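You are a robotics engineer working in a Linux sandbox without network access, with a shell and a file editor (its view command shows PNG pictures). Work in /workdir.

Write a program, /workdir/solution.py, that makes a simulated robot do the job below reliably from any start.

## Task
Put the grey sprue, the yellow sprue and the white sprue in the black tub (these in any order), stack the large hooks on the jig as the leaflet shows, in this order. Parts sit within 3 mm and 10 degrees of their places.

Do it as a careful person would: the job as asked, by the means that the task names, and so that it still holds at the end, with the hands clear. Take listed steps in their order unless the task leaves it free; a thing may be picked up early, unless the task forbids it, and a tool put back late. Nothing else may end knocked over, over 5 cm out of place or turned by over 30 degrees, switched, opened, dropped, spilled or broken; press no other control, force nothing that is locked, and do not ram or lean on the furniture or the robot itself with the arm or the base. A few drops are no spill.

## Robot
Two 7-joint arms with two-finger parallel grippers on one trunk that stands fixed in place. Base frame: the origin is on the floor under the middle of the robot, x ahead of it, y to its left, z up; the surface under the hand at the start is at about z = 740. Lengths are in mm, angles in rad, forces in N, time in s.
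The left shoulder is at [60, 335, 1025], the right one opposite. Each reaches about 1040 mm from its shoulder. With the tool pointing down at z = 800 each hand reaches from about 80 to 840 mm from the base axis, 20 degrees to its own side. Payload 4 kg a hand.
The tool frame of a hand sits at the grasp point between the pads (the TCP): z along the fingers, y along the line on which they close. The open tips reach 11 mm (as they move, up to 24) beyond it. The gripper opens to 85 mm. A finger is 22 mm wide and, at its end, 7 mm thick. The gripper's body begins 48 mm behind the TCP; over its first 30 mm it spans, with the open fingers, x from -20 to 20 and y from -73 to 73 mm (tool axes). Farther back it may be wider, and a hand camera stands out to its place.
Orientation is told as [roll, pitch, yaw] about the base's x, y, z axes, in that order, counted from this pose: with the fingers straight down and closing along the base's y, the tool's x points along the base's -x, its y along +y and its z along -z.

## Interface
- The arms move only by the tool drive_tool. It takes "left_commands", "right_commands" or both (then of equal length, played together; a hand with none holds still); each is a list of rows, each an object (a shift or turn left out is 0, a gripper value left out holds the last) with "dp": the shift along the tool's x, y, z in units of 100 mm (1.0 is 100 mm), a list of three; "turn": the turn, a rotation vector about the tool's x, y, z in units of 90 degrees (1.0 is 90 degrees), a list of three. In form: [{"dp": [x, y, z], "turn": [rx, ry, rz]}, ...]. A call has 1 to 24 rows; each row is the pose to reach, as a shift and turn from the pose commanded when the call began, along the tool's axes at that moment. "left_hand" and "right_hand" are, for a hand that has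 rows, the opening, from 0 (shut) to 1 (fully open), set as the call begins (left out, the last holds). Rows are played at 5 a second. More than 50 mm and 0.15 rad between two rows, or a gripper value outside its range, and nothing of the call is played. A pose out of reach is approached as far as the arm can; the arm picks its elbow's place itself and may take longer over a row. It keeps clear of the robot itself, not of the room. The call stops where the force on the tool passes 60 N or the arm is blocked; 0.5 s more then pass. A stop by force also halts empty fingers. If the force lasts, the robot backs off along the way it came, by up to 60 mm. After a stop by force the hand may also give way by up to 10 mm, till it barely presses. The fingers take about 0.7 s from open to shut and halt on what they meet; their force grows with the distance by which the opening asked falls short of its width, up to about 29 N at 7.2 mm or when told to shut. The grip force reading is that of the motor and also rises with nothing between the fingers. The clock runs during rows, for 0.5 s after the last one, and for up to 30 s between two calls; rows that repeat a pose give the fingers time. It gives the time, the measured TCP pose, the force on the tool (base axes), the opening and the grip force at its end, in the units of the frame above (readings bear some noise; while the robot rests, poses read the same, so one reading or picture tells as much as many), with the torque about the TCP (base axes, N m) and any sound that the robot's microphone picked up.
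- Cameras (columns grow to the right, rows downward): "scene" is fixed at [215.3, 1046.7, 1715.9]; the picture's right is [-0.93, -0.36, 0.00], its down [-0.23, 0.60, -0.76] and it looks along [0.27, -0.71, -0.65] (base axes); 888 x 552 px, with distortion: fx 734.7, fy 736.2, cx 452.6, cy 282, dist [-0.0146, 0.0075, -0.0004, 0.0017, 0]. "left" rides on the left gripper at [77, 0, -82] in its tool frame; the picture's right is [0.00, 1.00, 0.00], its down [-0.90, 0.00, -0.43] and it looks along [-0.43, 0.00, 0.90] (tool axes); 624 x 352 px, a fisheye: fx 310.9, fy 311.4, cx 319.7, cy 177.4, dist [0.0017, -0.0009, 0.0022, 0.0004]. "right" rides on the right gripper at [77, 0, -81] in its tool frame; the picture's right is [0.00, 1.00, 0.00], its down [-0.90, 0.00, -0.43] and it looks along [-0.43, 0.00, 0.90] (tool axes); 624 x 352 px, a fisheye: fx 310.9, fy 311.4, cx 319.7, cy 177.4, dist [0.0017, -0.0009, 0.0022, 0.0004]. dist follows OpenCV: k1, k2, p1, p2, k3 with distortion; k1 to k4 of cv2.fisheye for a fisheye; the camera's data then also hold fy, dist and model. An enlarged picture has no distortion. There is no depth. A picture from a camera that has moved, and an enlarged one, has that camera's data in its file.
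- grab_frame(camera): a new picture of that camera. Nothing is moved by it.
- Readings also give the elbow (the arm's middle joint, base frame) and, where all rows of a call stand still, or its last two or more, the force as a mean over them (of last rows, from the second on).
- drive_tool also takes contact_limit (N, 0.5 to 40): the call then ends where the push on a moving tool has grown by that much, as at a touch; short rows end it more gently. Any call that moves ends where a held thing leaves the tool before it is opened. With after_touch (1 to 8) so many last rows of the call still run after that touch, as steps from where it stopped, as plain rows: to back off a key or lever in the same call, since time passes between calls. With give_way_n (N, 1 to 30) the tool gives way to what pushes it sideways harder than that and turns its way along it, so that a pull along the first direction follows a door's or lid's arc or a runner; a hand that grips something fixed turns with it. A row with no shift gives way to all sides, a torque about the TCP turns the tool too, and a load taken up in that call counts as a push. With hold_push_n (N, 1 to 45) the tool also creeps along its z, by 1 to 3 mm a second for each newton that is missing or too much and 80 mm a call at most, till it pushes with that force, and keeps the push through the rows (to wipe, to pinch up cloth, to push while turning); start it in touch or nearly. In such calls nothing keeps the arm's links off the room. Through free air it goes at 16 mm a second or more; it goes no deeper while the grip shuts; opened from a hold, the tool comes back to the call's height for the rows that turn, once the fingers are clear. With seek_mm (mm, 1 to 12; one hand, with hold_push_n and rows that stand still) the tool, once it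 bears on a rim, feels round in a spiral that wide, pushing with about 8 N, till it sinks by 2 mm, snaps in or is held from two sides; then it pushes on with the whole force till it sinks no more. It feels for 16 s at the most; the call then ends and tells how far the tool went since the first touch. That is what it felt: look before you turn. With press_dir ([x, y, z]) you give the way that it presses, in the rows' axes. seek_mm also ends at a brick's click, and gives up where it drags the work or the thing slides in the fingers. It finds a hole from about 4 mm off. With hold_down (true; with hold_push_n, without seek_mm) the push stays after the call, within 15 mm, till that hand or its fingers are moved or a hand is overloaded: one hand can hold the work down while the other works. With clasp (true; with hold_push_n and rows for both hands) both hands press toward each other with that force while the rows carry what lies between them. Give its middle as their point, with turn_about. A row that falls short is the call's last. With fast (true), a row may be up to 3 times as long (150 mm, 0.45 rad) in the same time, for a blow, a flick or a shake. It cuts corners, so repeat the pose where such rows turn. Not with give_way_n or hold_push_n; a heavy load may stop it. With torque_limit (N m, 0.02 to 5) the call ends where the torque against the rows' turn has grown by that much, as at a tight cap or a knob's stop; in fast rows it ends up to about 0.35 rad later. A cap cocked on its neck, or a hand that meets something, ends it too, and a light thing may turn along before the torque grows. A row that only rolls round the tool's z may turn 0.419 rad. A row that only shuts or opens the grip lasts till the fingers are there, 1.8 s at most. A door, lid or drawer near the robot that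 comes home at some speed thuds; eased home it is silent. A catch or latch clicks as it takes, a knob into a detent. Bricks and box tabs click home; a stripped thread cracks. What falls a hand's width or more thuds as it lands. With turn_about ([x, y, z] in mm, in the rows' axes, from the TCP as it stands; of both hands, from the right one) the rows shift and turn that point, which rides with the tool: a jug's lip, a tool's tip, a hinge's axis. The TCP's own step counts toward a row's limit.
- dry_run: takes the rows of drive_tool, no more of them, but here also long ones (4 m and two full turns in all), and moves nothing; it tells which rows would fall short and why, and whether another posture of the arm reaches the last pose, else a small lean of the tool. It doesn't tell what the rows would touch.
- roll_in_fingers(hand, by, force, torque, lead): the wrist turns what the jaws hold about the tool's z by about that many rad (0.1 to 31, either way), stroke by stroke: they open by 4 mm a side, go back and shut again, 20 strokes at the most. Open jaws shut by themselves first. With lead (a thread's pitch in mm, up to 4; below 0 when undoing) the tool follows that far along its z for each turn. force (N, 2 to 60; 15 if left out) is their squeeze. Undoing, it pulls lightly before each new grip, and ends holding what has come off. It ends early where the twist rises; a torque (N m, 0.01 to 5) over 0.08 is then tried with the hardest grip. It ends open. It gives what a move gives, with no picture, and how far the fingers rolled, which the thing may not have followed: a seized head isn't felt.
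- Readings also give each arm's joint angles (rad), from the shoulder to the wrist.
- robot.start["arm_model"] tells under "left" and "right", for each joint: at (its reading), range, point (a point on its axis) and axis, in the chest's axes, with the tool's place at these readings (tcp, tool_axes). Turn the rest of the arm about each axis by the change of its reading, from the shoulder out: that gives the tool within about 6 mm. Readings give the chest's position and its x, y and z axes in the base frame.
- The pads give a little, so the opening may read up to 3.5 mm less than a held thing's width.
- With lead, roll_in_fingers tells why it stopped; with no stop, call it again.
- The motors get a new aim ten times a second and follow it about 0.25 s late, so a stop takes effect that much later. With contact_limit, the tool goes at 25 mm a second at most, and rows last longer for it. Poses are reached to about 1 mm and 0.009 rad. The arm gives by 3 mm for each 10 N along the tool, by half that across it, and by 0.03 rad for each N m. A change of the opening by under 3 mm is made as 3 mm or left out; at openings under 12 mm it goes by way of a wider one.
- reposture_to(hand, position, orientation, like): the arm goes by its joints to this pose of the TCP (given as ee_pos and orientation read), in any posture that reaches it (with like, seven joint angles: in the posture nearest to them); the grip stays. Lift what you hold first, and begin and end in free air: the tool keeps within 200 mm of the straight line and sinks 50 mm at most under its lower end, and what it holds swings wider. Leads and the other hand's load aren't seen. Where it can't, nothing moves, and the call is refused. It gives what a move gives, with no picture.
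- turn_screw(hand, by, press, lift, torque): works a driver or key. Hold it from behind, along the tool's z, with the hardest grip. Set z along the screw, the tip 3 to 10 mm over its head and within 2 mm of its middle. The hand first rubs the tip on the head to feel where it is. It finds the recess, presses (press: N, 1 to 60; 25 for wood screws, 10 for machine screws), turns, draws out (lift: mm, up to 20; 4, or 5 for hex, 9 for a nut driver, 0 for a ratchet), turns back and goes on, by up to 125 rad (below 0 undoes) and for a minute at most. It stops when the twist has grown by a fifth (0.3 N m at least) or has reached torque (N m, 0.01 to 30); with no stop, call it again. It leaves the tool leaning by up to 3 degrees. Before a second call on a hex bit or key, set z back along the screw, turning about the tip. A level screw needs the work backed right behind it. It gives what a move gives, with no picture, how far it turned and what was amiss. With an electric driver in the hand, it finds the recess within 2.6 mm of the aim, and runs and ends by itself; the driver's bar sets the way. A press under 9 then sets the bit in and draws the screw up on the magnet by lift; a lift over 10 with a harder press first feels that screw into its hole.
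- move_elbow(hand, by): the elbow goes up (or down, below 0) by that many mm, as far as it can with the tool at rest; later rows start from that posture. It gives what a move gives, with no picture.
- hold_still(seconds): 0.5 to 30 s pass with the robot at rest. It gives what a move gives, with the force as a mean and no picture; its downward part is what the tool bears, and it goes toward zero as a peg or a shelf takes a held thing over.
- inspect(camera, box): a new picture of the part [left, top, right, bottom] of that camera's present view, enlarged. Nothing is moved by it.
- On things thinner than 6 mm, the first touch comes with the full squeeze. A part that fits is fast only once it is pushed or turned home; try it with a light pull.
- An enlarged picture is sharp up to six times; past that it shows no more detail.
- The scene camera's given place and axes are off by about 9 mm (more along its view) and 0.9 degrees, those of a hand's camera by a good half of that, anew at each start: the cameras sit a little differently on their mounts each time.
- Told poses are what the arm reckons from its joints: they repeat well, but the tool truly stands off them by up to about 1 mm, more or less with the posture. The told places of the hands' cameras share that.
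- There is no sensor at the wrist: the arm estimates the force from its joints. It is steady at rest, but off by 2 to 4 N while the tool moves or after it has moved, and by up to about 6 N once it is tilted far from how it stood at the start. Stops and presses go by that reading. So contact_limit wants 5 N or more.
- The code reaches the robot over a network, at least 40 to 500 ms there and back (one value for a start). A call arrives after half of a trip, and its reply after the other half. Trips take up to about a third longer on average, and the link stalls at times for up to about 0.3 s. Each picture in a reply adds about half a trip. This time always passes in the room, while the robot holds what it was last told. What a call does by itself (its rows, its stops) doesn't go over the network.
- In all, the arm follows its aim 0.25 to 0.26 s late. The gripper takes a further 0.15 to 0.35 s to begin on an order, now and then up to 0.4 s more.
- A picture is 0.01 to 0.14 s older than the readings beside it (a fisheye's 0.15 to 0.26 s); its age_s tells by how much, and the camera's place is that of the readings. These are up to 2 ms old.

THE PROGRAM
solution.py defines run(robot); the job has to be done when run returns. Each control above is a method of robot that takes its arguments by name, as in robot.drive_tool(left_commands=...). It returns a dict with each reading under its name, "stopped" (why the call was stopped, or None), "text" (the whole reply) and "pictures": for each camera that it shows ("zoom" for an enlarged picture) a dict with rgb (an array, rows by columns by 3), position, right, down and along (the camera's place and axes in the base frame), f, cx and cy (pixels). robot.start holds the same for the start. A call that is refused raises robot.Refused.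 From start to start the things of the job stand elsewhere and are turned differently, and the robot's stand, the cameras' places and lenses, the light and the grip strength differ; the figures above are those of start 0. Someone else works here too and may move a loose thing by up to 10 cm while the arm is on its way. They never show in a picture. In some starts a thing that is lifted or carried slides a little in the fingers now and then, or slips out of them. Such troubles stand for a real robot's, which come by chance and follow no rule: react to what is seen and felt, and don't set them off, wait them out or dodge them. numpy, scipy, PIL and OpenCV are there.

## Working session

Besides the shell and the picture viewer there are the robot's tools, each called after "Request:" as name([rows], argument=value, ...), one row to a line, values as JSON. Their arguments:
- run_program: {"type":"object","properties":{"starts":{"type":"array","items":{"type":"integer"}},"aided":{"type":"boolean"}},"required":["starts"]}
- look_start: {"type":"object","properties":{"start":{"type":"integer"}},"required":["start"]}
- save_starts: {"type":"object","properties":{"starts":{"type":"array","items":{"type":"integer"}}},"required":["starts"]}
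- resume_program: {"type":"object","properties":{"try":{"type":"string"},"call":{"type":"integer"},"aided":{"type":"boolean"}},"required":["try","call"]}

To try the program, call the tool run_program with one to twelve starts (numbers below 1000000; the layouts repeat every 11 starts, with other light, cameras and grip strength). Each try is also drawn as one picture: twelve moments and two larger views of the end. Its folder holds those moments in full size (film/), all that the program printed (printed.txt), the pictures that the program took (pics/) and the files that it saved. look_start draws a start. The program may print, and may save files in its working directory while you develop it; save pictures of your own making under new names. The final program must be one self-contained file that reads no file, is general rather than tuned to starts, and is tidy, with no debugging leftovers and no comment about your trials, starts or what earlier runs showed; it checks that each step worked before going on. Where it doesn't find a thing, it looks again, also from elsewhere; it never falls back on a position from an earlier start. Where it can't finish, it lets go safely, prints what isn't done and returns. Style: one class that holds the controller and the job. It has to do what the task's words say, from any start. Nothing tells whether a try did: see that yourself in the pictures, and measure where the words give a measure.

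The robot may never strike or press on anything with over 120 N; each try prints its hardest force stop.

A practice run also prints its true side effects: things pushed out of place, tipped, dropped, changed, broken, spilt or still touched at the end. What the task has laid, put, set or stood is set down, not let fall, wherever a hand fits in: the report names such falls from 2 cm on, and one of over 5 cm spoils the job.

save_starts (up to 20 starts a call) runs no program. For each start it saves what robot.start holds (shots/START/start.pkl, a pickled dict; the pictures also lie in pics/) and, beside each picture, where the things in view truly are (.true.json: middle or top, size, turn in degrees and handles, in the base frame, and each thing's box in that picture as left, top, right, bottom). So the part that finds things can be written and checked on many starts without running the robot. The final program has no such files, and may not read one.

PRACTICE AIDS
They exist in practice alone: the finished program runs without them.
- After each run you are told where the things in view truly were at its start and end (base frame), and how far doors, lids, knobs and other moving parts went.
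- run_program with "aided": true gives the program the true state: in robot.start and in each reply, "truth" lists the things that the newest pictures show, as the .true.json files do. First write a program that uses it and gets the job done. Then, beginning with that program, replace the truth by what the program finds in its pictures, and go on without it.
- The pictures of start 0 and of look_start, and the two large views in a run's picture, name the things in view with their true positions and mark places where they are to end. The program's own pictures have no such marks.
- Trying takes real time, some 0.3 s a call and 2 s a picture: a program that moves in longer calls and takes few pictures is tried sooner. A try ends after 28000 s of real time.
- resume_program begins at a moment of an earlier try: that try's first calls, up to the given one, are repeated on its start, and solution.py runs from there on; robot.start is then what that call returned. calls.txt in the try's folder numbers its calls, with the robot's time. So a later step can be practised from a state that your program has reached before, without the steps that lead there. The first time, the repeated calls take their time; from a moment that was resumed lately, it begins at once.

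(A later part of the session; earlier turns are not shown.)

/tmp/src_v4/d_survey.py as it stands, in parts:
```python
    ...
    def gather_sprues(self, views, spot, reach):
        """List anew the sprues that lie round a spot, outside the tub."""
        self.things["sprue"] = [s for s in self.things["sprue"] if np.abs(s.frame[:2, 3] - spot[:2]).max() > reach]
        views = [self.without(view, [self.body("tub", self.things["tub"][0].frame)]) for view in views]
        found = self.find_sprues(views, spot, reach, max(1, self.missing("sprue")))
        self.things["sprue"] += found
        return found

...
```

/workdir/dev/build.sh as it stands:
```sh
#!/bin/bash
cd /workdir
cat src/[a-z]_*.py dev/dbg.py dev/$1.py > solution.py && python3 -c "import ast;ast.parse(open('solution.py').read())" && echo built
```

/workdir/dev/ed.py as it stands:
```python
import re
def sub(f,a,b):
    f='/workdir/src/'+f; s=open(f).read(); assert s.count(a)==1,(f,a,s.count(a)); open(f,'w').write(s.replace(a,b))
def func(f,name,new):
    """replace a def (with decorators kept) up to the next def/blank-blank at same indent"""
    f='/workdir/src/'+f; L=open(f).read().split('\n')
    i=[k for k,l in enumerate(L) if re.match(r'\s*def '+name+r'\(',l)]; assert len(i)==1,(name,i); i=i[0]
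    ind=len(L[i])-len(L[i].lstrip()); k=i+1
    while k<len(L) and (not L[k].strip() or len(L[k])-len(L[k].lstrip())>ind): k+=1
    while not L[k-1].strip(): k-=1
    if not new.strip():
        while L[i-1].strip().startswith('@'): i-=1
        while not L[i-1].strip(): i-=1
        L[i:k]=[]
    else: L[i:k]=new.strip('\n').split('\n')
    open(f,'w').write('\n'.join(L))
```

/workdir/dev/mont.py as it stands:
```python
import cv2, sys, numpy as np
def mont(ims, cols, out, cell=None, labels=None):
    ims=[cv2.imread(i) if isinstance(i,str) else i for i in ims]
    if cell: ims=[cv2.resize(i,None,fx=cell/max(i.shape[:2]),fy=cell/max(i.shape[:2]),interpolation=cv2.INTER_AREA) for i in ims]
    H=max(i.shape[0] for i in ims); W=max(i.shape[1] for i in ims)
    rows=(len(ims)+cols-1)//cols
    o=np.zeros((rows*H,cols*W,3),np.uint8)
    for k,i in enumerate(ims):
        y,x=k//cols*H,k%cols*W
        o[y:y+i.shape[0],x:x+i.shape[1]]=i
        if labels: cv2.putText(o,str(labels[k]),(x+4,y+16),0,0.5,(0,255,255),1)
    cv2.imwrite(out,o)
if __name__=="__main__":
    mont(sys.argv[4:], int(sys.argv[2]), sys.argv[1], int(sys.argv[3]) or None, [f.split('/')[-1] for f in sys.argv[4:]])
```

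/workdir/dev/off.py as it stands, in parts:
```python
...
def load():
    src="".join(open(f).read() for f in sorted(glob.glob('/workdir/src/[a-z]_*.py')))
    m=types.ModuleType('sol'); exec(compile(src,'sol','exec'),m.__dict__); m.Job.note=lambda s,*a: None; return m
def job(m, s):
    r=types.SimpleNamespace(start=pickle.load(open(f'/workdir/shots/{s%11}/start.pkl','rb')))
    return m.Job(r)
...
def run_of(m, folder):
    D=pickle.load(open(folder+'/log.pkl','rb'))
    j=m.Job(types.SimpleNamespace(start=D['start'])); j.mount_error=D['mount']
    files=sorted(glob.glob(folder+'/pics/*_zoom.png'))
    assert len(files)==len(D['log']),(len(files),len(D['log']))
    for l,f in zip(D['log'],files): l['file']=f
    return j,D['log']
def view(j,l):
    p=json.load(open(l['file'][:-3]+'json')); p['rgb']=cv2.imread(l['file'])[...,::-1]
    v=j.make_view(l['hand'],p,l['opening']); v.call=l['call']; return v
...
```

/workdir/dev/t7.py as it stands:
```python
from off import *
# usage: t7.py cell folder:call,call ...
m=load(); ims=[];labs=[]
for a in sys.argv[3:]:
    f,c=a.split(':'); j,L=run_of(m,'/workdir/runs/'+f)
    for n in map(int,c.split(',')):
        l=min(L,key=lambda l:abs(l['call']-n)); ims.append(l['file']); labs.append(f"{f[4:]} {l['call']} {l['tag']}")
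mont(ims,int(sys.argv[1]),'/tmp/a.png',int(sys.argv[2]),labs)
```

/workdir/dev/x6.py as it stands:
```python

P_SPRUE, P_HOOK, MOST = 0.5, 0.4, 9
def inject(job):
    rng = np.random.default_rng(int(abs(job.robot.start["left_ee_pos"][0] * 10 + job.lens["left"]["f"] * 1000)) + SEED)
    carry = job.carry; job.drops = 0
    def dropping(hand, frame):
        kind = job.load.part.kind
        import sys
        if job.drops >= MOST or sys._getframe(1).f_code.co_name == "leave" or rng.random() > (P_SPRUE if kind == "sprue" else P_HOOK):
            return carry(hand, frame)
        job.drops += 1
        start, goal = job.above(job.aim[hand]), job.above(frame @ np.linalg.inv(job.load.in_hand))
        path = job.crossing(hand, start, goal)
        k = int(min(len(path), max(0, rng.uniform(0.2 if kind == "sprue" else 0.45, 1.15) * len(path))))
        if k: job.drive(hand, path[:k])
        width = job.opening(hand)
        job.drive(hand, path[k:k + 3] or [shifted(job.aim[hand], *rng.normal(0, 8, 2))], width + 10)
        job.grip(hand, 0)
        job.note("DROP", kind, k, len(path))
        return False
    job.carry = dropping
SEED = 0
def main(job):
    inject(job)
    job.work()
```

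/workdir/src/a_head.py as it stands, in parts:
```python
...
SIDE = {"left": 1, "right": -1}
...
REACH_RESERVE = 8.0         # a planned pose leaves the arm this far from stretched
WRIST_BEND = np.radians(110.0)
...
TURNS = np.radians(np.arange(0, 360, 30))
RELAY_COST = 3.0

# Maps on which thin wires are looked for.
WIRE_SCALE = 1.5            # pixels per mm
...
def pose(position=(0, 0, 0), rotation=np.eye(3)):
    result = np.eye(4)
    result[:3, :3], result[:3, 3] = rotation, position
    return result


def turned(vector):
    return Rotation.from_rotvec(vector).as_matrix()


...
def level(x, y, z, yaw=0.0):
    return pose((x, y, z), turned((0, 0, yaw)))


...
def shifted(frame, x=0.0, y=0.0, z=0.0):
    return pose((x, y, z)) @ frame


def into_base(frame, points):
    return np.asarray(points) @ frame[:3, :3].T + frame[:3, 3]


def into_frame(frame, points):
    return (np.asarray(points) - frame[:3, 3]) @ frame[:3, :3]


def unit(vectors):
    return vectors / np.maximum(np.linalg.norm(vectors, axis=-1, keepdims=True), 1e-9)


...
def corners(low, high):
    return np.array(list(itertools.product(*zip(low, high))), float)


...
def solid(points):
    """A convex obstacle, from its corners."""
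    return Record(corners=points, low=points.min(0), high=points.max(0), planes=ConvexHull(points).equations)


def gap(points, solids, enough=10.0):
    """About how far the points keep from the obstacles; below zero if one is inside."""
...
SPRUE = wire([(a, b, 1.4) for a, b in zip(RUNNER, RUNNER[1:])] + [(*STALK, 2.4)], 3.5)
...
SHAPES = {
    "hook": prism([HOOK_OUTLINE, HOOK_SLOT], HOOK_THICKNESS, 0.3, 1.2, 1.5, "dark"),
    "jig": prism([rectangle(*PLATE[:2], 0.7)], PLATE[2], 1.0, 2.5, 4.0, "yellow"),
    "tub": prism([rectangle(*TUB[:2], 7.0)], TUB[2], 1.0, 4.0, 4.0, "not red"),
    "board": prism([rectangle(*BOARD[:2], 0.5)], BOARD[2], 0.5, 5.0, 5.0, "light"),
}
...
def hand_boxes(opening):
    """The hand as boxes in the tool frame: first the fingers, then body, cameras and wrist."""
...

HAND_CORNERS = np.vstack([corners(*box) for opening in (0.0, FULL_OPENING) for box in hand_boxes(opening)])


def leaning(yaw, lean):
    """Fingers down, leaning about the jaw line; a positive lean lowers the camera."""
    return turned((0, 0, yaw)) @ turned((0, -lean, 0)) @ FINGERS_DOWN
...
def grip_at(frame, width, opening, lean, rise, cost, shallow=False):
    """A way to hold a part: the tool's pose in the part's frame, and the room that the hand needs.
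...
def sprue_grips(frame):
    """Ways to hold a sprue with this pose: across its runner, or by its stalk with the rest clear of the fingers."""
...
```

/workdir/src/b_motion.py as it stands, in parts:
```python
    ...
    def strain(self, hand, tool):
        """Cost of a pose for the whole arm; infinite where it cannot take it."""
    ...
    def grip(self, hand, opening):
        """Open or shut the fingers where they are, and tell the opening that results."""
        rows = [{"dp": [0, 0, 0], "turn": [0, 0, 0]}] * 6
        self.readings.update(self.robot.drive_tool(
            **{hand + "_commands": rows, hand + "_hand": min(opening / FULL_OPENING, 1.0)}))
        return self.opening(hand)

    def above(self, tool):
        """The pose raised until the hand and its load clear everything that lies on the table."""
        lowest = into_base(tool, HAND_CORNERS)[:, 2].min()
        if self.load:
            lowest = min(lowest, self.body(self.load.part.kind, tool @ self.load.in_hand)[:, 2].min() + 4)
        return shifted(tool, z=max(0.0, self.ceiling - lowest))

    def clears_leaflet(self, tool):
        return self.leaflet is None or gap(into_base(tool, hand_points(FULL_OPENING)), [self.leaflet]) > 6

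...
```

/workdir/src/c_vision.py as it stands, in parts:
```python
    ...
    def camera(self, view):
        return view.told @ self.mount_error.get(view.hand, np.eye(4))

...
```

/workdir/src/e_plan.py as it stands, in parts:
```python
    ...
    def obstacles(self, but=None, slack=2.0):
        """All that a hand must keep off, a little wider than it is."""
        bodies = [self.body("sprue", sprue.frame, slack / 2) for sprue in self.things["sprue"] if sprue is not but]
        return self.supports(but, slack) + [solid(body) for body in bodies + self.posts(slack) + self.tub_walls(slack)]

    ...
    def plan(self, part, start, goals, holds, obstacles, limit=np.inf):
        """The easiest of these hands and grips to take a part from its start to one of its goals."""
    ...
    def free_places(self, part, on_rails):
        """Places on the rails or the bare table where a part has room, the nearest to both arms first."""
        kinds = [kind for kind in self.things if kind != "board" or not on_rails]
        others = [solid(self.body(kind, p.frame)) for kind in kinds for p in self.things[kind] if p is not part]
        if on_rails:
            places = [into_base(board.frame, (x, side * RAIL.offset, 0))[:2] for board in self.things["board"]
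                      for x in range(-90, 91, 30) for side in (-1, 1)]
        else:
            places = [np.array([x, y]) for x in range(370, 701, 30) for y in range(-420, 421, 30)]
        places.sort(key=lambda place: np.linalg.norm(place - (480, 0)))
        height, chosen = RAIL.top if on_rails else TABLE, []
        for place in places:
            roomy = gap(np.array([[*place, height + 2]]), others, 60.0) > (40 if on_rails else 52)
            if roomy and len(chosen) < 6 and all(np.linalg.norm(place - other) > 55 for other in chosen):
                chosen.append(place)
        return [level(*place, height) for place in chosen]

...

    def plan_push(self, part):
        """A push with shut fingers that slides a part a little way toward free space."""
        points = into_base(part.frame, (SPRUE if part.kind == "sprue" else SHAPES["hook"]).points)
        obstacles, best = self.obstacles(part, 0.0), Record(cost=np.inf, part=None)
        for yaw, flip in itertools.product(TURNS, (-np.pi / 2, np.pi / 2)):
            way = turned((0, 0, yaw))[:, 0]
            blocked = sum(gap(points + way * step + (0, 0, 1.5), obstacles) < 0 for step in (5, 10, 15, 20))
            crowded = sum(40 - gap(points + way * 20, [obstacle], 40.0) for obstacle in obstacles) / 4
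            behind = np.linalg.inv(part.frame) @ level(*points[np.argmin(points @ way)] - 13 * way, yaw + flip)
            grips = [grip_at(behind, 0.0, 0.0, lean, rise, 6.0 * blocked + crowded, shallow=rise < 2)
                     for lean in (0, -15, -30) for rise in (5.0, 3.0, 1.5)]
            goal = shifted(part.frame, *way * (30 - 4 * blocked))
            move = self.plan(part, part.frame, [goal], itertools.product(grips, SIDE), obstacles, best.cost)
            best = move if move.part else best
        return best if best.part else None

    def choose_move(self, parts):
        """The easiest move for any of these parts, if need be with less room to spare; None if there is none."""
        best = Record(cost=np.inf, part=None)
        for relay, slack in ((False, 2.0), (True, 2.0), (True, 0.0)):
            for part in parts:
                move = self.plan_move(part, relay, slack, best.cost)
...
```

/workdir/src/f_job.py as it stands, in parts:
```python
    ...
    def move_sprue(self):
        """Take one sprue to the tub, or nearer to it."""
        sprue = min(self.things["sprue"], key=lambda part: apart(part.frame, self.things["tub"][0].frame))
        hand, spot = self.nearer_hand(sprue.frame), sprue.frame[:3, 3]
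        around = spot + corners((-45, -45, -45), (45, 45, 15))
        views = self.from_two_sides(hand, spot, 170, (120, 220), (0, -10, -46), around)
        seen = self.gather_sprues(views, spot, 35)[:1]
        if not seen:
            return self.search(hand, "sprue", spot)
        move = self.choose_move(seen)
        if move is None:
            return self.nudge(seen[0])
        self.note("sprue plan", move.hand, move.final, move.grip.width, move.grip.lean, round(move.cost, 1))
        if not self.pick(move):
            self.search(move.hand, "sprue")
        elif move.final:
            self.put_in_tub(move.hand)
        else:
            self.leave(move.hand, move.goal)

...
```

```bash
cd /workdir; sed 's/^P_SPRUE, P_HOOK, MOST = .*/P_SPRUE, P_HOOK, MOST = 0.75, 0.4, 7/; s/    job.work()/    job.attempt(job.prepare); job.attempt(job.clear, "sprue", job.move_sprue, 20); job.attempt(job.withdraw); job.note("END", len(job.binned))/' dev/x6.py > dev/x7.py; tail -4 dev/x7.py; dev/build.sh x7
```

```text
SEED = 0
def main(job):
    inject(job)
    job.attempt(job.prepare); job.attempt(job.clear, "sprue", job.move_sprue, 20); job.attempt(job.withdraw); job.note("END", len(job.binned))
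built
```

Request:
run_program(starts=[49,52,53,54,55], aided=true)

```text
start 49: the program ran to its end; ended at 483 s after 171 calls; force stops 0; side effects: none; picture: runs/027_start49/film.png
truly, at the start (base frame, mm): grey sprue middle [731.0, 113.0, 751.0], turned -140.0 degrees; black tub top [798.0, -143.0, 744.0], turned -99.0 degrees; yellow sprue middle [449.0, -119.0, 751.0], turned 153.0 degrees; white sprue middle [687.0, 249.0, 751.0], turned 60.0 degrees; counting jig middle [514.0, 179.0, 762.0], turned 170.0 degrees; large hook middle [500.0, 470.0, 753.0], turned -95.0 degrees; large hook middle [504.0, 384.0, 753.0], turned -157.0 degrees; large hook middle [509.0, 312.0, 753.0], turned 112.0 degrees; large hook middle [611.0, 321.0, 753.0], turned -81.0 degrees; large hook middle [582.0, 409.0, 753.0], turned 99.0 degrees; large hook middle [542.0, -29.0, 753.0], turned -14.0 degrees; large hook middle [540.0, -111.0, 753.0], turned -6.0 degrees; large hook middle [541.0, -196.0, 753.0], turned -23.0 degrees; large hook middle [615.0, -42.0, 753.0], turned 158.0 degrees; large hook middle [624.0, -111.0, 753.0], turned 7.0 degrees; cooling board middle [578.0, -119.0, 746.0], turned -91.0 degrees
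truly, at the end (base frame, mm): grey sprue middle [829.0, -126.0, 755.0], turned -175.0 degrees; black tub top [798.0, -143.0, 744.0], turned -99.0 degrees; yellow sprue middle [771.0, -141.0, 754.0], turned 106.0 degrees; white sprue middle [770.0, -177.0, 755.0], turned 41.0 degrees; counting jig middle [514.0, 179.0, 762.0], turned 170.0 degrees; large hook middle [500.0, 470.0, 753.0], turned -95.0 degrees; large hook middle [504.0, 384.0, 753.0], turned -157.0 degrees; large hook middle [509.0, 312.0, 753.0], turned 112.0 degrees; large hook middle [611.0, 321.0, 753.0], turned -81.0 degrees; large hook middle [582.0, 409.0, 753.0], turned 99.0 degrees; large hook middle [542.0, -29.0, 753.0], turned -14.0 degrees; large hook middle [540.0, -111.0, 753.0], turned -6.0 degrees; large hook middle [541.0, -196.0, 753.0], turned -23.0 degrees; large hook middle [615.0, -42.0, 753.0], turned 158.0 degrees; large hook middle [624.0, -111.0, 753.0], turned 7.0 degrees; cooling board middle [547.0, 399.0, 746.0], turned -81.0 degrees
cpu 101 calls 171 time 482.4
61 DROP sprue 4 6; 83 DROP sprue 5 8; 100 LEAVE sprue 430.   0. 748. 92.0; 140 DROP sprue 8 13; 151 left hand out of reach, approached as far as the arm can: ro; 151 REPOSTURE left -0.822, 1.56, -2.342, 1.787, -1.759, -2.047, 3.056; 152 REPOSTURED left -0.684, 0.262, -0.023, 1.641, 0.005, 1.237, 2.232; 160 DROP sprue 9 9; 171 END 3

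start 52: the program ran to its end; ended at 543 s after 176 calls; force stops 0; side effects: none; picture: runs/027_start52/film.png
truly, at the start (base frame, mm): grey sprue middle [769.0, 384.0, 751.0], turned -125.0 degrees; black tub top [781.0, -158.0, 744.0], turned -102.0 degrees; yellow sprue middle [789.0, 288.0, 751.0], turned 101.0 degrees; white sprue middle [464.0, 438.0, 751.0], turned 119.0 degrees; counting jig middle [759.0, 113.0, 762.0], turned 94.0 degrees; large hook middle [588.0, 466.0, 753.0], turned -104.0 degrees; large hook middle [580.0, 381.0, 753.0], turned -166.0 degrees; large hook middle [574.0, 308.0, 753.0], turned 103.0 degrees; large hook middle [676.0, 302.0, 753.0], turned -90.0 degrees; large hook middle [660.0, 393.0, 753.0], turned 90.0 degrees; large hook middle [571.0, -26.0, 753.0], turned -13.0 degrees; large hook middle [569.0, -108.0, 753.0], turned -6.0 degrees; large hook middle [571.0, -193.0, 753.0], turned -22.0 degrees; large hook middle [644.0, -38.0, 753.0], turned 158.0 degrees; large hook middle [653.0, -107.0, 753.0], turned 7.0 degrees; cooling board middle [625.0, 389.0, 746.0], turned -90.0 degrees
truly, at the end (base frame, mm): grey sprue middle [835.0, 267.0, 751.0], turned -143.0 degrees; black tub top [781.0, -158.0, 744.0], turned -102.0 degrees; yellow sprue middle [790.0, -118.0, 755.0], turned 132.0 degrees; white sprue middle [464.0, 438.0, 751.0], turned 119.0 degrees; counting jig middle [799.0, 161.0, 762.0], turned 93.0 degrees; large hook middle [588.0, 466.0, 753.0], turned -104.0 degrees; large hook middle [580.0, 381.0, 753.0], turned -166.0 degrees; large hook middle [574.0, 308.0, 753.0], turned 103.0 degrees; large hook middle [676.0, 302.0, 753.0], turned -90.0 degrees;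 large hook middle [660.0, 393.0, 753.0], turned 90.0 degrees; large hook middle [571.0, -26.0, 753.0], turned -13.0 degrees; large hook middle [569.0, -108.0, 753.0], turned -6.0 degrees; large hook middle [571.0, -193.0, 753.0], turned -22.0 degrees; large hook middle [644.0, -38.0, 753.0], turned 158.0 degrees; large hook middle [653.0, -107.0, 753.0], turned 7.0 degrees; cooling board middle [625.0, 389.0, 746.0], turned -90.0 degrees
Broke off: a sprue cannot be gripped where it lies
cpu 128 calls 176 time 543.0
78 DROP sprue 2 13; 88 NUDGE sprue 781. 266. 750. 97.0 (array(26., 15.), 19); 102 NUDGE sprue 791. 270. 750. 97.0 (array( 0., 30.), 29); 117 NUDGE sprue 793. 274. 750. 99.0 (array(26., 15.), 21); 131 NUDGE sprue 818. 277. 749. 94.0 (array( 11., -19.), 40); 145 NUDGE sprue 830. 270. 750. 92.0 None; 153 NUDGE sprue 830. 271. 749. 91.0 None; 154 left hand out of reach, approached as far as the arm can: ro; 154 REPOSTURE left -0.894, 1.613, -2.335, 1.689, -1.588, -2.011, 3.056; 155 REPOSTURED left -0.696, 0.26, -0.035, 1.642, 0.007, 1.236, 2.236; 163 NUDGE sprue 830. 270. 749. 93.0 None; 164 left hand out of reach, approached as far as the arm can: ro; 164 REPOSTURE left -0.881, 1.618, -2.358, 1.691, -1.587, -2.049, 3.061; 165 REPOSTURED left -0.679, 0.26, -0.012, 1.641, -0.002, 1.237, 2.236; 175 left hand out of reach, approached as far as the arm can: ro; 175 REPOSTURE left -0.874, 1.628,

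start 53: the program ran to its end; ended at 389 s after 135 calls; force stops 0; side effects: none; picture: runs/027_start53/film.png
truly, at the start (base frame, mm): grey sprue middle [756.0, 42.0, 751.0], turned -92.0 degrees; black tub top [794.0, -125.0, 744.0], turned -81.0 degrees; yellow sprue middle [505.0, 257.0, 751.0], turned -178.0 degrees; white sprue middle [500.0, 556.0, 751.0], turned 153.0 degrees; counting jig middle [549.0, 90.0, 762.0], turned 129.0 degrees; large hook middle [643.0, 483.0, 753.0], turned -100.0 degrees; large hook middle [640.0, 397.0, 753.0], turned -162.0 degrees; large hook middle [638.0, 325.0, 753.0], turned 107.0 degrees; large hook middle [741.0, 325.0, 753.0], turned -86.0 degrees; large hook middle [719.0, 415.0, 753.0], turned 94.0 degrees; large hook middle [552.0, -82.0, 753.0], turned -12.0 degrees; large hook middle [553.0, -165.0, 753.0], turned -4.0 degrees; large hook middle [556.0, -249.0, 753.0], turned -21.0 degrees; large hook middle [626.0, -93.0, 753.0], turned 160.0 degrees; large hook middle [637.0, -162.0, 753.0], turned 9.0 degrees; cooling board middle [684.0, 409.0, 746.0], turned -86.0 degrees
truly, at the end (base frame, mm): grey sprue middle [779.0, -80.0, 755.0], turned -114.0 degrees; black tub top [794.0, -125.0, 744.0], turned -81.0 degrees; yellow sprue middle [778.0, -130.0, 755.0], turned -174.0 degrees; white sprue middle [786.0, -101.0, 755.0], turned -79.0 degrees; counting jig middle [549.0, 90.0, 762.0], turned 129.0 degrees; large hook middle [643.0, 483.0, 753.0], turned -100.0 degrees; large hook middle [640.0, 397.0, 753.0], turned -162.0 degrees; large hook middle [638.0, 325.0, 753.0], turned 107.0 degrees; large hook middle [741.0, 325.0, 753.0], turned -86.0 degrees; large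 hook middle [719.0, 415.0, 753.0], turned 94.0 degrees; large hook middle [552.0, -82.0, 753.0], turned -12.0 degrees; large hook middle [553.0, -165.0, 753.0], turned -4.0 degrees; large hook middle [556.0, -249.0, 753.0], turned -21.0 degrees; large hook middle [626.0, -93.0, 753.0], turned 160.0 degrees; large hook middle [637.0, -162.0, 753.0], turned 9.0 degrees; drive gear middle [650.0, -770.0, 745.0], turned -60.0 degrees
cpu 85 calls 135 time 388.9
82 DROP sprue 12 12; 105 DROP sprue 10 18; 124 DROP sprue 13 13; 135 END 3

start 54: the program ran to its end; ended at 382 s after 145 calls; force stops 0; side effects: none; picture: runs/027_start54/film.png
truly, at the start (base frame, mm): grey sprue middle [429.0, -188.0, 751.0], turned 92.0 degrees; black tub top [885.0, -262.0, 744.0], turned -62.0 degrees; yellow sprue middle [419.0, -92.0, 751.0], turned -39.0 degrees; white sprue middle [544.0, 63.0, 751.0], turned 61.0 degrees; counting jig middle [691.0, -21.0, 762.0], turned -121.0 degrees; large hook middle [485.0, 310.0, 753.0], turned -95.0 degrees; large hook middle [491.0, 225.0, 753.0], turned -156.0 degrees; large hook middle [496.0, 152.0, 753.0], turned 113.0 degrees; large hook middle [598.0, 163.0, 753.0], turned -81.0 degrees; large hook middle [568.0, 250.0, 753.0], turned 100.0 degrees; large hook middle [583.0, -205.0, 753.0], turned -13.0 degrees; large hook middle [582.0, -287.0, 753.0], turned -5.0 degrees; large hook middle [584.0, -372.0, 753.0], turned -22.0 degrees; large hook middle [657.0, -217.0, 753.0], turned 159.0 degrees; large hook middle [666.0, -287.0, 753.0], turned 8.0 degrees; cooling board middle [534.0, 240.0, 746.0], turned -81.0 degrees
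truly, at the end (base frame, mm): grey sprue middle [909.0, -308.0, 755.0], turned -141.0 degrees; black tub top [886.0, -262.0, 744.0], turned -62.0 degrees; yellow sprue middle [906.0, -254.0, 747.0], turned 102.0 degrees; white sprue middle [836.0, -241.0, 754.0], turned 128.0 degrees; counting jig middle [691.0, -21.0, 762.0], turned -121.0 degrees; large hook middle [485.0, 310.0, 753.0], turned -95.0 degrees; large hook middle [491.0, 225.0, 753.0], turned -156.0 degrees; large hook middle [496.0, 152.0, 753.0], turned 113.0 degrees; large hook middle [598.0, 163.0, 753.0], turned -81.0 degrees; large hook middle [568.0, 250.0, 753.0], turned 100.0 degrees; large hook middle [583.0, -205.0, 753.0], turned -13.0 degrees; large hook middle [582.0, -287.0, 753.0], turned -5.0 degrees; large hook middle [584.0, -372.0, 753.0], turned -22.0 degrees; large hook middle [657.0, -217.0, 753.0], turned 159.0 degrees; large hook middle [666.0, -287.0, 753.0], turned 8.0 degrees
cpu 91 calls 145 time 382.0
58 DROP sprue 10 13; 97 DROP sprue 11 11; 119 DROP sprue 8 12; 145 END 3

start 55: the program ran to its end; ended at 447 s after 149 calls; force stops 0; side effects: none; picture: runs/027_start55/film.png
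truly, at the start (base frame, mm): grey sprue middle [807.0, 214.0, 751.0], turned 92.0 degrees; black tub top [848.0, -240.0, 744.0], turned -121.0 degrees; yellow sprue middle [420.0, -29.0, 751.0], turned 178.0 degrees; white sprue middle [510.0, 103.0, 751.0], turned 168.0 degrees; counting jig middle [697.0, 26.0, 762.0], turned -47.0 degrees; large hook middle [599.0, 359.0, 753.0], turned -87.0 degrees; large hook middle [616.0, 275.0, 753.0], turned -149.0 degrees; large hook middle [631.0, 203.0, 753.0], turned 120.0 degrees; large hook middle [730.0, 227.0, 753.0], turned -73.0 degrees; large hook middle [689.0, 310.0, 753.0], turned 107.0 degrees; large hook middle [547.0, -122.0, 753.0], turned -14.0 degrees; large hook middle [545.0, -204.0, 753.0], turned -6.0 degrees; large hook middle [546.0, -289.0, 753.0], turned -23.0 degrees; large hook middle [621.0, -136.0, 753.0], turned 158.0 degrees; large hook middle [630.0, -205.0, 753.0], turned 7.0 degrees; cooling board middle [656.0, 296.0, 746.0], turned -73.0 degrees
truly, at the end (base frame, mm): grey sprue middle [827.0, -243.0, 747.0], turned 68.0 degrees; black tub top [848.0, -240.0, 744.0], turned -121.0 degrees; yellow sprue middle [869.0, -251.0, 755.0], turned 74.0 degrees; white sprue middle [826.0, -280.0, 755.0], turned -9.0 degrees; counting jig middle [697.0, 26.0, 762.0], turned -47.0 degrees; large hook middle [599.0, 359.0, 753.0], turned -87.0 degrees; large hook middle [616.0, 275.0, 753.0], turned -149.0 degrees; large hook middle [631.0, 203.0, 753.0], turned 120.0 degrees; large hook middle [730.0, 227.0, 753.0], turned -73.0 degrees; large hook middle [689.0, 310.0, 753.0], turned 107.0 degrees; large hook middle [547.0, -122.0, 753.0], turned -14.0 degrees; large hook middle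 [545.0, -204.0, 753.0], turned -6.0 degrees; large hook middle [546.0, -289.0, 753.0], turned -23.0 degrees; large hook middle [621.0, -136.0, 753.0], turned 158.0 degrees; large hook middle [630.0, -205.0, 753.0], turned 7.0 degrees
cpu 96 calls 149 time 447.1
52 REPOSTURE left 0.26, 0.71, 1.655, 1.67, 2.431, -1.553, -0.134; 53 REPOSTURED left -0.665, 0.262, 0.002, 1.639, -0.002, 1.241, 2.236; 58 LEAVE sprue 490.   0. 746. 6.0; 76 DROP sprue 12 13; 98 DROP sprue 5 12; 116 DROP sprue 14 17; 149 END 3
```

```bash
cd /workdir/dev; awk -F'[][ ]' '$2>=76 && $2<=135' ../runs/027_start52/notes.txt | cut -c1-150 | grep -v stock; cat > s2.py <<'E'
from off import *
import copy
m=load()
f,n=sys.argv[1].split(':'); n=int(n); j,L=run_of(m,'/workdir/runs/'+f)
k=min(range(len(L)),key=lambda k:abs(L[k]['call']-n)); l=L[k]
j.things=copy.deepcopy(l['things']); j.binned=l['binned']; j.stacked=l['stacked']; j.leaflet=l['leaflet']; j.jig_known=True
views=[view(j,L[k-1]),view(j,l)]
T=[t for t in l['truth'] if 'sprue' in t['name']]; c0=j.camera(views[1]); p=c0[:3,3]+c0[:3,2]*(745-c0[2,3])/c0[2,2]
t=min(T,key=lambda t:np.linalg.norm(np.array(t['centre'])-p))
s=j.gather_sprues(views,np.array(t['centre'],float),35)[0]
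print(t,s.frame.round(2)); print(j.leaflet.corners.round())
ob=j.obstacles(s,0.0)
from collections import Counter
C=Counter()
for g in m.sprue_grips(s.frame):
    for h in m.SIDE:
        tool=s.frame@g.tool
        pts=m.into_base(tool,g.points); pts=pts[pts[:,2]<j.ceiling]+(0,0,1.8*g.shallow)
        C[h,g.width,'strain' if j.strain(h,tool)==np.inf else 'gap' if m.gap(pts,ob,1)<=0.3 else 'leaflet' if not j.clears_leaflet(tool) else 'above' if j.strain(h,j.above(tool))==np.inf else 'ok']+=1
print(C)
mv=j.choose_move([s]); ps=j.plan_push(s)
print(mv and (mv.hand,mv.final,mv.grip.width,mv.grip.lean,mv.grip.shallow,round(mv.cost,1)),'push',ps and ((ps.goal-s.frame)[:2,3].round(),ps.grip.lean,ps.cost))
E
OMP_NUM_THREADS=1 python3 s2.py 027_start52:88; python3 t7.py 3 400 027_start52:84,88,153
```

```text
[78 t209] DROP sprue 2 13
[80 t213] SEARCH sprue [779. 167.]
[84 t219] sprue seen 2 (0.69, 0.71, array([781., 267., 749.]), 92.0)
[88 t236] sprue seen 2 (0.9, 0.86, array([781., 266., 750.]), 97.0)
[88 t236] NUDGE sprue [781. 266. 750.] 97.0 (array([26., 15.]), 19)
[91 t248] short 0.2
[94 t254] SEARCH sprue [781. 266.]
[98 t261] sprue seen 2 (0.86, 0.85, array([791., 270., 750.]), 93.0)
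[102 t278] sprue seen 2 (0.84, 0.81, array([791., 270., 750.]), 97.0)
[102 t278] NUDGE sprue [791. 270. 750.] 97.0 (array([ 0., 30.]), 29)
[105] STOPPED stopped in row 3 (left hand): the force on the tool changed by as much as was asked; the commanded pose now lies on the row's line, as f
[106 t291] short -0.53
[109 t297] SEARCH sprue [791. 270.]
[113 t305] sprue seen 2 (0.81, 0.81, array([792., 273., 750.]), 94.0)
[117 t321] sprue seen 2 (0.92, 0.85, array([793., 274., 750.]), 99.0)
[117 t321] NUDGE sprue [793. 274. 750.] 99.0 (array([26., 15.]), 21)
[120 t333] short -0.0
[123 t339] SEARCH sprue [793. 274.]
[127 t345] sprue seen 2 (0.82, 0.83, array([817., 277., 749.]), 93.0)
[131 t363] sprue seen 2 (0.8, 0.83, array([818., 277., 749.]), 94.0)
[131 t363] NUDGE sprue [818. 277. 749.] 94.0 (array([ 11., -19.]), 40)
[134 t375] short -0.39
{'name': 'grey sprue', 'centre': [781.0, 261.0, 751.0], 'size': [45.0, 24.0, 22.0], 'yaw': 169.0, 'tilt': 94, 'foot_top_z': [735.0, 767.0]} [[ -0.94  -0.26  -0.21 780.57]
 [  0.18   0.13  -0.97 266.03]
 [  0.28  -0.96  -0.08 750.45]
 [  0.     0.     0.     1.  ]]
[[ 862.  -20.  740.]
 [ 831.  421.  740.]
 [1018.   -9. 1010.]
 [ 987.  432. 1010.]
 [1085.   -4. 1010.]
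 [1055.  436. 1010.]
 [1085.   -4.  740.]
 [1055.  436.  740.]]
Counter({('right', 43.0, 'strain'): 80, ('left', 43.0, 'strain'): 70, ('right', 5.0, 'strain'): 65, ('left', 5.0, 'gap'): 57, ('left', 43.0, 'above'): 10, ('left', 5.0, 'strain'): 8})
None push (array([-15.,  26.]), -30, np.float64(30.860452981973424))
```

View /tmp/a.png

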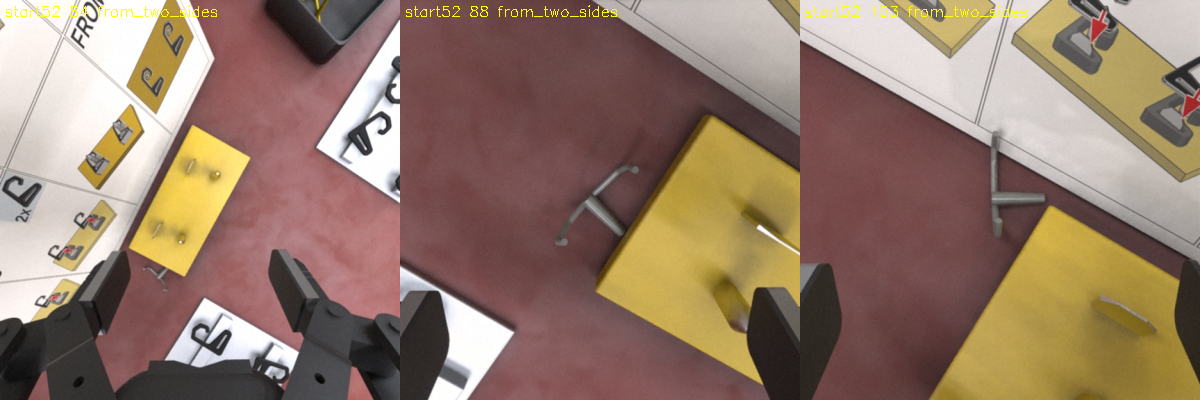

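```bash
cd /workdir/dev; cat > /tmp/e.py <<'E'
import sys; sys.path.insert(0,'/workdir/dev')
from ed import *
sub('f_job.py','(120, 220), (0, -10, -46), around)','(120, 220), (0, -15, -30), around)')
sub('a_head.py','RELAY_COST = 3.0\n','RELAY_COST = 3.0\nHANDY = (480.0, 0.0)         # a place that both arms reach with ease\n')
sub('e_plan.py','np.linalg.norm(place - (480, 0))','np.linalg.norm(place - HANDY)')
func('e_plan.py','plan_push','''
    def plan_push(self, part):
        """A push with shut fingers that slides a part a little way toward free space and easy reach."""
        points = into_base(part.frame, (SPRUE if part.kind == "sprue" else SHAPES["hook"]).points)
        middle, best = points.mean(0), Record(cost=np.inf, part=None)
        obstacles = self.obstacles(part, 0.0) + ([self.leaflet] if self.leaflet else [])
        for yaw, standoff in itertools.product(TURNS, (13, 20)):
            way, across = turned((0, 0, yaw)).T[:2]
            blocked = sum(gap(points + way * step + (0, 0, 1.5), obstacles) < 0 for step in (5, 10, 15, 20))
            crowded = sum(40 - gap(points + way * 20, [obstacle], 40.0) for obstacle in obstacles)
            cost = 6 * blocked + crowded / 4 + 6 * way[:2] @ unit(middle[:2] - HANDY) + standoff
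            behind = min(points, key=lambda point: point @ way + abs((point - middle) @ across)) - standoff * way
            grips = [grip_at(np.linalg.inv(part.frame) @ level(*behind, yaw + turn), 0.0, 0.0, lean, rise, cost, rise < 2)
                     for turn in TURNS[::3] for lean in (0, -15, -30) for rise in (14.0, 8.0, 4.0, 1.5)]
            grips = [grip for grip in grips
                     if gap(into_frame(part.frame @ grip.tool, points), SHUT_FINGERS) > 3]
            goal = shifted(part.frame, *way * (standoff + 18 - 4 * blocked))
            move = self.plan(part, part.frame, [goal], itertools.product(grips, SIDE), obstacles, best.cost)
            best = move if move.part else best
        return best if best.part else None
''')
sub('a_head.py','''for box in hand_boxes(opening)])


def leaning''','''for box in hand_boxes(opening)])
SHUT_FINGERS = [solid(corners(*box)) for box in hand_boxes(0.0)[:6]]


def leaning''')
sub('e_plan.py','''            grips = [grip for grip in grips
                     if gap(into_frame(part.frame @ grip.tool, points), SHUT_FINGERS) > 3]
''','''            grips = [grip for grip in grips if gap(into_frame(part.frame @ grip.tool, points), SHUT_FINGERS) > 3]
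''')
E
python3 /tmp/e.py; for a in 027_start52:88 027_start52:131 027_start52:153 026_start49:139 026_start49:209; do /usr/bin/time -f %Us env OMP_NUM_THREADS=1 python3 s2.py $a 2>&1 | tail -2; done
```

```text
bash: line 295: /usr/bin/time: No such file or directory
bash: line 295: /usr/bin/time: No such file or directory
bash: line 295: /usr/bin/time: No such file or directory
bash: line 295: /usr/bin/time: No such file or directory
bash: line 295: /usr/bin/time: No such file or directory
```

```bash
cd /workdir/dev; for a in 027_start52:88 027_start52:131 027_start52:153 026_start49:139 026_start49:209; do ( time OMP_NUM_THREADS=1 python3 s2.py $a ) 2>&1 | grep "push\|user\|Error"; done
```

```text
None push (array([-31.,   0.]), -15, np.float64(32.11515173364623))
user	0m4.394s
None push (array([26.,  0.]), -15, np.float64(73.17780020190939))
user	0m3.916s
None push (array([11., 19.]), -15, np.float64(78.95853152731515))
user	0m4.210s
None push (array([-23., -14.]), -30, np.float64(56.64030231019931))
user	0m3.659s
None push (array([-27., -16.]), -30, np.float64(49.474155075080056))
user	0m3.573s
```

```bash
cd /workdir/dev; cat > /tmp/e.py <<'E'
import sys; sys.path.insert(0,'/workdir/dev')
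from ed import *
func('b_motion.py','stretch','''
    def stretch(self, hand, tool):
        """Cost of reaching a pose with the elbow up and no joint straight or turned over; infinite out of reach."""
        arm = self.arms[hand]
        span = into_base(tool, (0, 0, -arm.hand)) - arm.shoulder
        distance = np.linalg.norm(span)
        spare = arm.upper + arm.fore - REACH_RESERVE - distance
        if spare < 0 or distance < 260:
            return np.inf
        along = (distance ** 2 + arm.upper ** 2 - arm.fore ** 2) / (2 * distance)
        outward, upward = unit(np.r_[span[:2], 0]), np.array([0.0, 0.0, 1.0])
        slope = np.arcsin(span[2] / distance)
        upper_slope = slope + np.arccos(along / arm.upper)
        fore_slope = slope - np.arccos((distance - along) / arm.fore)
        bend = np.arccos((np.cos(fore_slope) * outward + np.sin(fore_slope) * upward) @ tool[:3, 2])
        droop = (np.sin(fore_slope) * outward - np.cos(fore_slope) * upward) @ tool[:3, 2]
        margins = spare / 25, (distance - 260) / 100, np.cos(upper_slope) / 0.2, bend / 0.35, 1 + droop / 0.15
        return sum(max(0, 1 - margin) for margin in margins) if bend < WRIST_BEND else np.inf
''')
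E
python3 - <<'E'
import sys; sys.path.insert(0,'/workdir/dev')
from off import *
m0=load(); exec(open('/tmp/e.py').read()); m1=load()
j0,j1=job(m0,0),job(m1,0); rng=np.random.default_rng(0); d=[]
for k in range(3000):
    t=m0.pose((rng.uniform(330,850),rng.uniform(-300,550),rng.uniform(750,1000)),m0.leaning(rng.uniform(0,6.3),rng.uniform(-.6,.6)))
    a,b=j0.stretch('left',t),j1.stretch('left',t); assert (a==np.inf)==(b==np.inf)
    if a<np.inf: d.append(b-a)
d=np.array(d); print(len(d),np.percentile(d,[0,1,50,90,95,99,100]).round(2))
E
cd ..; sed -i 's/^SEED = 0/SEED = 0/' dev/x7.py; dev/build.sh x7
```

```text
1946 [-0.05 -0.    0.    0.    0.    0.56  2.63]
built
```

Request:
run_program(starts=[52,56,58,59], aided=true)

```text
start 52: the program ran to its end; ended at 453 s after 162 calls; force stops 0; side effects: none; picture: runs/028_start52/film.png
truly, at the start (base frame, mm): grey sprue middle [769.0, 384.0, 751.0], turned -125.0 degrees; black tub top [781.0, -158.0, 744.0], turned -102.0 degrees; yellow sprue middle [789.0, 288.0, 751.0], turned 101.0 degrees; white sprue middle [464.0, 438.0, 751.0], turned 119.0 degrees; counting jig middle [759.0, 113.0, 762.0], turned 94.0 degrees; large hook middle [588.0, 466.0, 753.0], turned -104.0 degrees; large hook middle [580.0, 381.0, 753.0], turned -166.0 degrees; large hook middle [574.0, 308.0, 753.0], turned 103.0 degrees; large hook middle [676.0, 302.0, 753.0], turned -90.0 degrees; large hook middle [660.0, 393.0, 753.0], turned 90.0 degrees; large hook middle [571.0, -26.0, 753.0], turned -13.0 degrees; large hook middle [569.0, -108.0, 753.0], turned -6.0 degrees; large hook middle [571.0, -193.0, 753.0], turned -22.0 degrees; large hook middle [644.0, -38.0, 753.0], turned 158.0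 degrees; large hook middle [653.0, -107.0, 753.0], turned 7.0 degrees; cooling board middle [625.0, 389.0, 746.0], turned -90.0 degrees
truly, at the end (base frame, mm): grey sprue middle [799.0, -121.0, 757.0], turned -109.0 degrees; black tub top [781.0, -158.0, 744.0], turned -102.0 degrees; yellow sprue middle [787.0, -116.0, 755.0], turned 161.0 degrees; white sprue middle [771.0, -205.0, 754.0], turned 162.0 degrees; counting jig middle [759.0, 113.0, 762.0], turned 93.0 degrees; large hook middle [588.0, 466.0, 753.0], turned -104.0 degrees; large hook middle [580.0, 381.0, 753.0], turned -166.0 degrees; large hook middle [574.0, 308.0, 753.0], turned 103.0 degrees; large hook middle [676.0, 302.0, 753.0], turned -90.0 degrees; large hook middle [660.0, 393.0, 753.0], turned 90.0 degrees; large hook middle [571.0, -26.0, 753.0], turned -13.0 degrees; large hook middle [569.0, -108.0, 753.0], turned -6.0 degrees; large hook middle [571.0, -193.0, 753.0], turned -22.0 degrees; large hook middle [644.0, -38.0, 753.0], turned 158.0 degrees; large hook middle [653.0, -107.0, 753.0], turned 7.0 degrees; cooling board middle [625.0, 389.0, 746.0], turned -90.0 degrees
cpu 87 calls 162 time 452.9
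78 DROP sprue 2 13; 94 LEAVE sprue 460.   0. 749. 95.0; 112 DROP sprue 7 9; 135 DROP sprue 5 17; 162 END 3

start 56: the program ran to its end; ended at 489 s after 174 calls; force stops 0; side effects: none; picture: runs/028_start56/film.png
truly, at the start (base frame, mm): grey sprue middle [415.0, 99.0, 751.0], turned 39.0 degrees; black tub top [774.0, -239.0, 744.0], turned -91.0 degrees; yellow sprue middle [537.0, -7.0, 751.0], turned -111.0 degrees; white sprue middle [713.0, 354.0, 751.0], turned 3.0 degrees; counting jig middle [673.0, 6.0, 762.0], turned 124.0 degrees; large hook middle [509.0, 343.0, 753.0], turned -103.0 degrees; large hook middle [502.0, 257.0, 753.0], turned -165.0 degrees; large hook middle [497.0, 184.0, 753.0], turned 104.0 degrees; large hook middle [600.0, 180.0, 753.0], turned -89.0 degrees; large hook middle [582.0, 271.0, 753.0], turned 91.0 degrees; large hook middle [445.0, -120.0, 753.0], turned -43.0 degrees; large hook middle [403.0, -191.0, 753.0], turned -35.0 degrees; large hook middle [362.0, -265.0, 753.0], turned -52.0 degrees; large hook middle [502.0, -167.0, 753.0], turned 129.0 degrees; large hook middle [476.0, -232.0, 753.0], turned -22.0 degrees; cooling board middle [547.0, 266.0, 746.0], turned -89.0 degrees
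truly, at the end (base frame, mm): grey sprue middle [762.0, -207.0, 755.0], turned 102.0 degrees; black tub top [774.0, -239.0, 744.0], turned -91.0 degrees; yellow sprue middle [779.0, -267.0, 754.0], turned -161.0 degrees; white sprue middle [747.0, -213.0, 747.0], turned -19.0 degrees; counting jig middle [673.0, 6.0, 762.0], turned 124.0 degrees; large hook middle [509.0, 343.0, 753.0], turned -103.0 degrees; large hook middle [502.0, 257.0, 753.0], turned -165.0 degrees; large hook middle [497.0, 184.0, 753.0], turned 104.0 degrees; large hook middle [600.0, 180.0, 753.0], turned -89.0 degrees; large hook middle [582.0, 271.0, 753.0], turned 91.0 degrees; large hook middle [445.0, -120.0, 753.0], turned -43.0 degrees; large hook middle [403.0, -191.0, 753.0], turned -35.0 degrees; large hook middle [362.0, -265.0, 753.0], turned -52.0 degrees; large hook middle [502.0, -167.0, 753.0], turned 129.0 degrees; large hook middle [476.0, -232.0, 753.0], turned -22.0 degrees
cpu 111 calls 174 time 488.7
61 DROP sprue 8 9; 85 DROP sprue 4 12; 103 DROP sprue 10 13; 121 DROP sprue 11 17; 144 DROP sprue 9 15; 163 DROP sprue 3 4; 174 END 3

start 58: the program ran to its end; ended at 379 s after 147 calls; force stops 0; side effects: none; picture: runs/028_start58/film.png
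truly, at the start (base frame, mm): grey sprue middle [504.0, 203.0, 751.0], turned 43.0 degrees; black tub top [769.0, -216.0, 744.0], turned -87.0 degrees; yellow sprue middle [445.0, 1.0, 751.0], turned 147.0 degrees; white sprue middle [828.0, 208.0, 751.0], turned -69.0 degrees; counting jig middle [746.0, 67.0, 762.0], turned 23.0 degrees; large hook middle [604.0, 414.0, 753.0], turned -96.0 degrees; large hook middle [607.0, 328.0, 753.0], turned -158.0 degrees; large hook middle [611.0, 255.0, 753.0], turned 111.0 degrees; large hook middle [713.0, 263.0, 753.0], turned -82.0 degrees; large hook middle [685.0, 351.0, 753.0], turned 98.0 degrees; large hook middle [534.0, -149.0, 753.0], turned -2.0 degrees; large hook middle [549.0, -230.0, 753.0], turned 6.0 degrees; large hook middle [567.0, -313.0, 753.0], turned -11.0 degrees; large hook middle [609.0, -147.0, 753.0], turned 170.0 degrees; large hook middle [631.0, -213.0, 753.0], turned 19.0 degrees; cooling board middle [651.0, 342.0, 746.0], turned -82.0 degrees
truly, at the end (base frame, mm): grey sprue middle [750.0, -218.0, 755.0], turned 75.0 degrees; black tub top [769.0, -216.0, 744.0], turned -87.0 degrees; yellow sprue middle [756.0, -277.0, 754.0], turned 173.0 degrees; white sprue middle [798.0, -211.0, 747.0], turned -98.0 degrees; counting jig middle [746.0, 67.0, 762.0], turned 23.0 degrees; large hook middle [604.0, 414.0, 753.0], turned -96.0 degrees; large hook middle [607.0, 328.0, 753.0], turned -158.0 degrees; large hook middle [611.0, 255.0, 753.0], turned 111.0 degrees; large hook middle [713.0, 263.0, 753.0], turned -82.0 degrees; large hook middle [685.0, 351.0, 753.0], turned 98.0 degrees; large hook middle [534.0, -149.0, 753.0], turned -2.0 degrees; large hook middle [549.0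, -230.0, 753.0], turned 6.0 degrees; large hook middle [567.0, -313.0, 753.0], turned -11.0 degrees; large hook middle [609.0, -147.0, 753.0], turned 170.0 degrees; large hook middle [631.0, -213.0, 753.0], turned 19.0 degrees
cpu 86 calls 147 time 379.2
61 DROP sprue 10 10; 84 DROP sprue 4 10; 94 NUDGE sprue 855.   5. 749. 127.0 (array(  0., -38.), 43); 115 DROP sprue 3 5; 147 END 3

start 59: the program ran to its end; ended at 642 s after 253 calls; force stops 0; side effects: none; picture: runs/028_start59/film.png
truly, at the start (base frame, mm): grey sprue middle [546.0, 138.0, 751.0], turned -29.0 degrees; black tub top [837.0, -50.0, 744.0], turned -124.0 degrees; yellow sprue middle [493.0, 31.0, 751.0], turned -126.0 degrees; white sprue middle [706.0, 370.0, 751.0], turned -158.0 degrees; counting jig middle [651.0, 105.0, 762.0], turned 104.0 degrees; large hook middle [487.0, 456.0, 753.0], turned -121.0 degrees; large hook middle [454.0, 377.0, 753.0], turned 177.0 degrees; large hook middle [426.0, 310.0, 753.0], turned 86.0 degrees; large hook middle [522.0, 274.0, 753.0], turned -107.0 degrees; large hook middle [534.0, 365.0, 753.0], turned 73.0 degrees; large hook middle [515.0, -59.0, 753.0], turned -14.0 degrees; large hook middle [513.0, -141.0, 753.0], turned -7.0 degrees; large hook middle [513.0, -226.0, 753.0], turned -23.0 degrees; large hook middle [589.0, -73.0, 753.0], turned 157.0 degrees; large hook middle [597.0, -142.0, 753.0], turned 6.0 degrees; cooling board middle [551.0, -149.0, 746.0], turned -91.0 degrees
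truly, at the end (base frame, mm): grey sprue middle [819.0, -89.0, 755.0], turned 31.0 degrees; black tub top [842.0, -52.0, 744.0], turned -124.0 degrees; yellow sprue middle [863.0, -65.0, 754.0], turned -113.0 degrees; white sprue middle [829.0, -44.0, 754.0], turned -129.0 degrees; counting jig middle [651.0, 105.0, 762.0], turned 104.0 degrees; large hook middle [487.0, 456.0, 753.0], turned -121.0 degrees; large hook middle [454.0, 377.0, 753.0], turned 177.0 degrees; large hook middle [426.0, 310.0, 753.0], turned 86.0 degrees; large hook middle [522.0, 274.0, 753.0], turned -107.0 degrees; large hook middle [534.0, 365.0, 753.0], turned 73.0 degrees; large hook middle [515.0, -59.0, 753.0], turned -14.0 degrees; large hook middle [513.0, -141.0, 753.0], turned -7.0 degrees; large hook middle [513.0, -226.0, 753.0], turned -23.0 degrees; large hook middle [589.0, -73.0, 753.0], turned 157.0 degrees; large hook middle [597.0, -142.0, 753.0], turned 6.0 degrees; cooling board middle [499.0, 372.0, 746.0], turned -107.0 degrees
cpu 152 calls 253 time 642.2
1 REPOSTURE left 1.553, -0.681, 1.604, 1.667, 0.686, 1.477, 1.553; 2 REPOSTURED left -0.665, 0.26, 0.003, 1.641, 0.0, 1.239, 2.241; 62 DROP sprue 3 9; 103 DROP sprue 11 17; 113 NUDGE sprue 748. -60. 749. 95.0 (array(19., 11.), 85); 127 NUDGE sprue 755. -49. 748. 93.0 (array(19., 11.), 83); 143 NUDGE sprue 767. -35. 752. 97.0 (array(19., 11.), 80); 157 NUDGE sprue 771. -25. 748. 92.0 (array(19., 11.), 81); 173 NUDGE sprue 782. -11. 748. 90.0 (array( 19., -11.), 82); 193 LEAVE sprue 490.  30. 748. 93.0; 226 slip; 253 END 3
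```

```bash
cd /workdir; sed 's/^P_SPRUE, P_HOOK, MOST = .*/P_SPRUE, P_HOOK, MOST = 0.0, 0.5, 9/' dev/x6.py > dev/x8.py; dev/build.sh x8
```

```text
built
```

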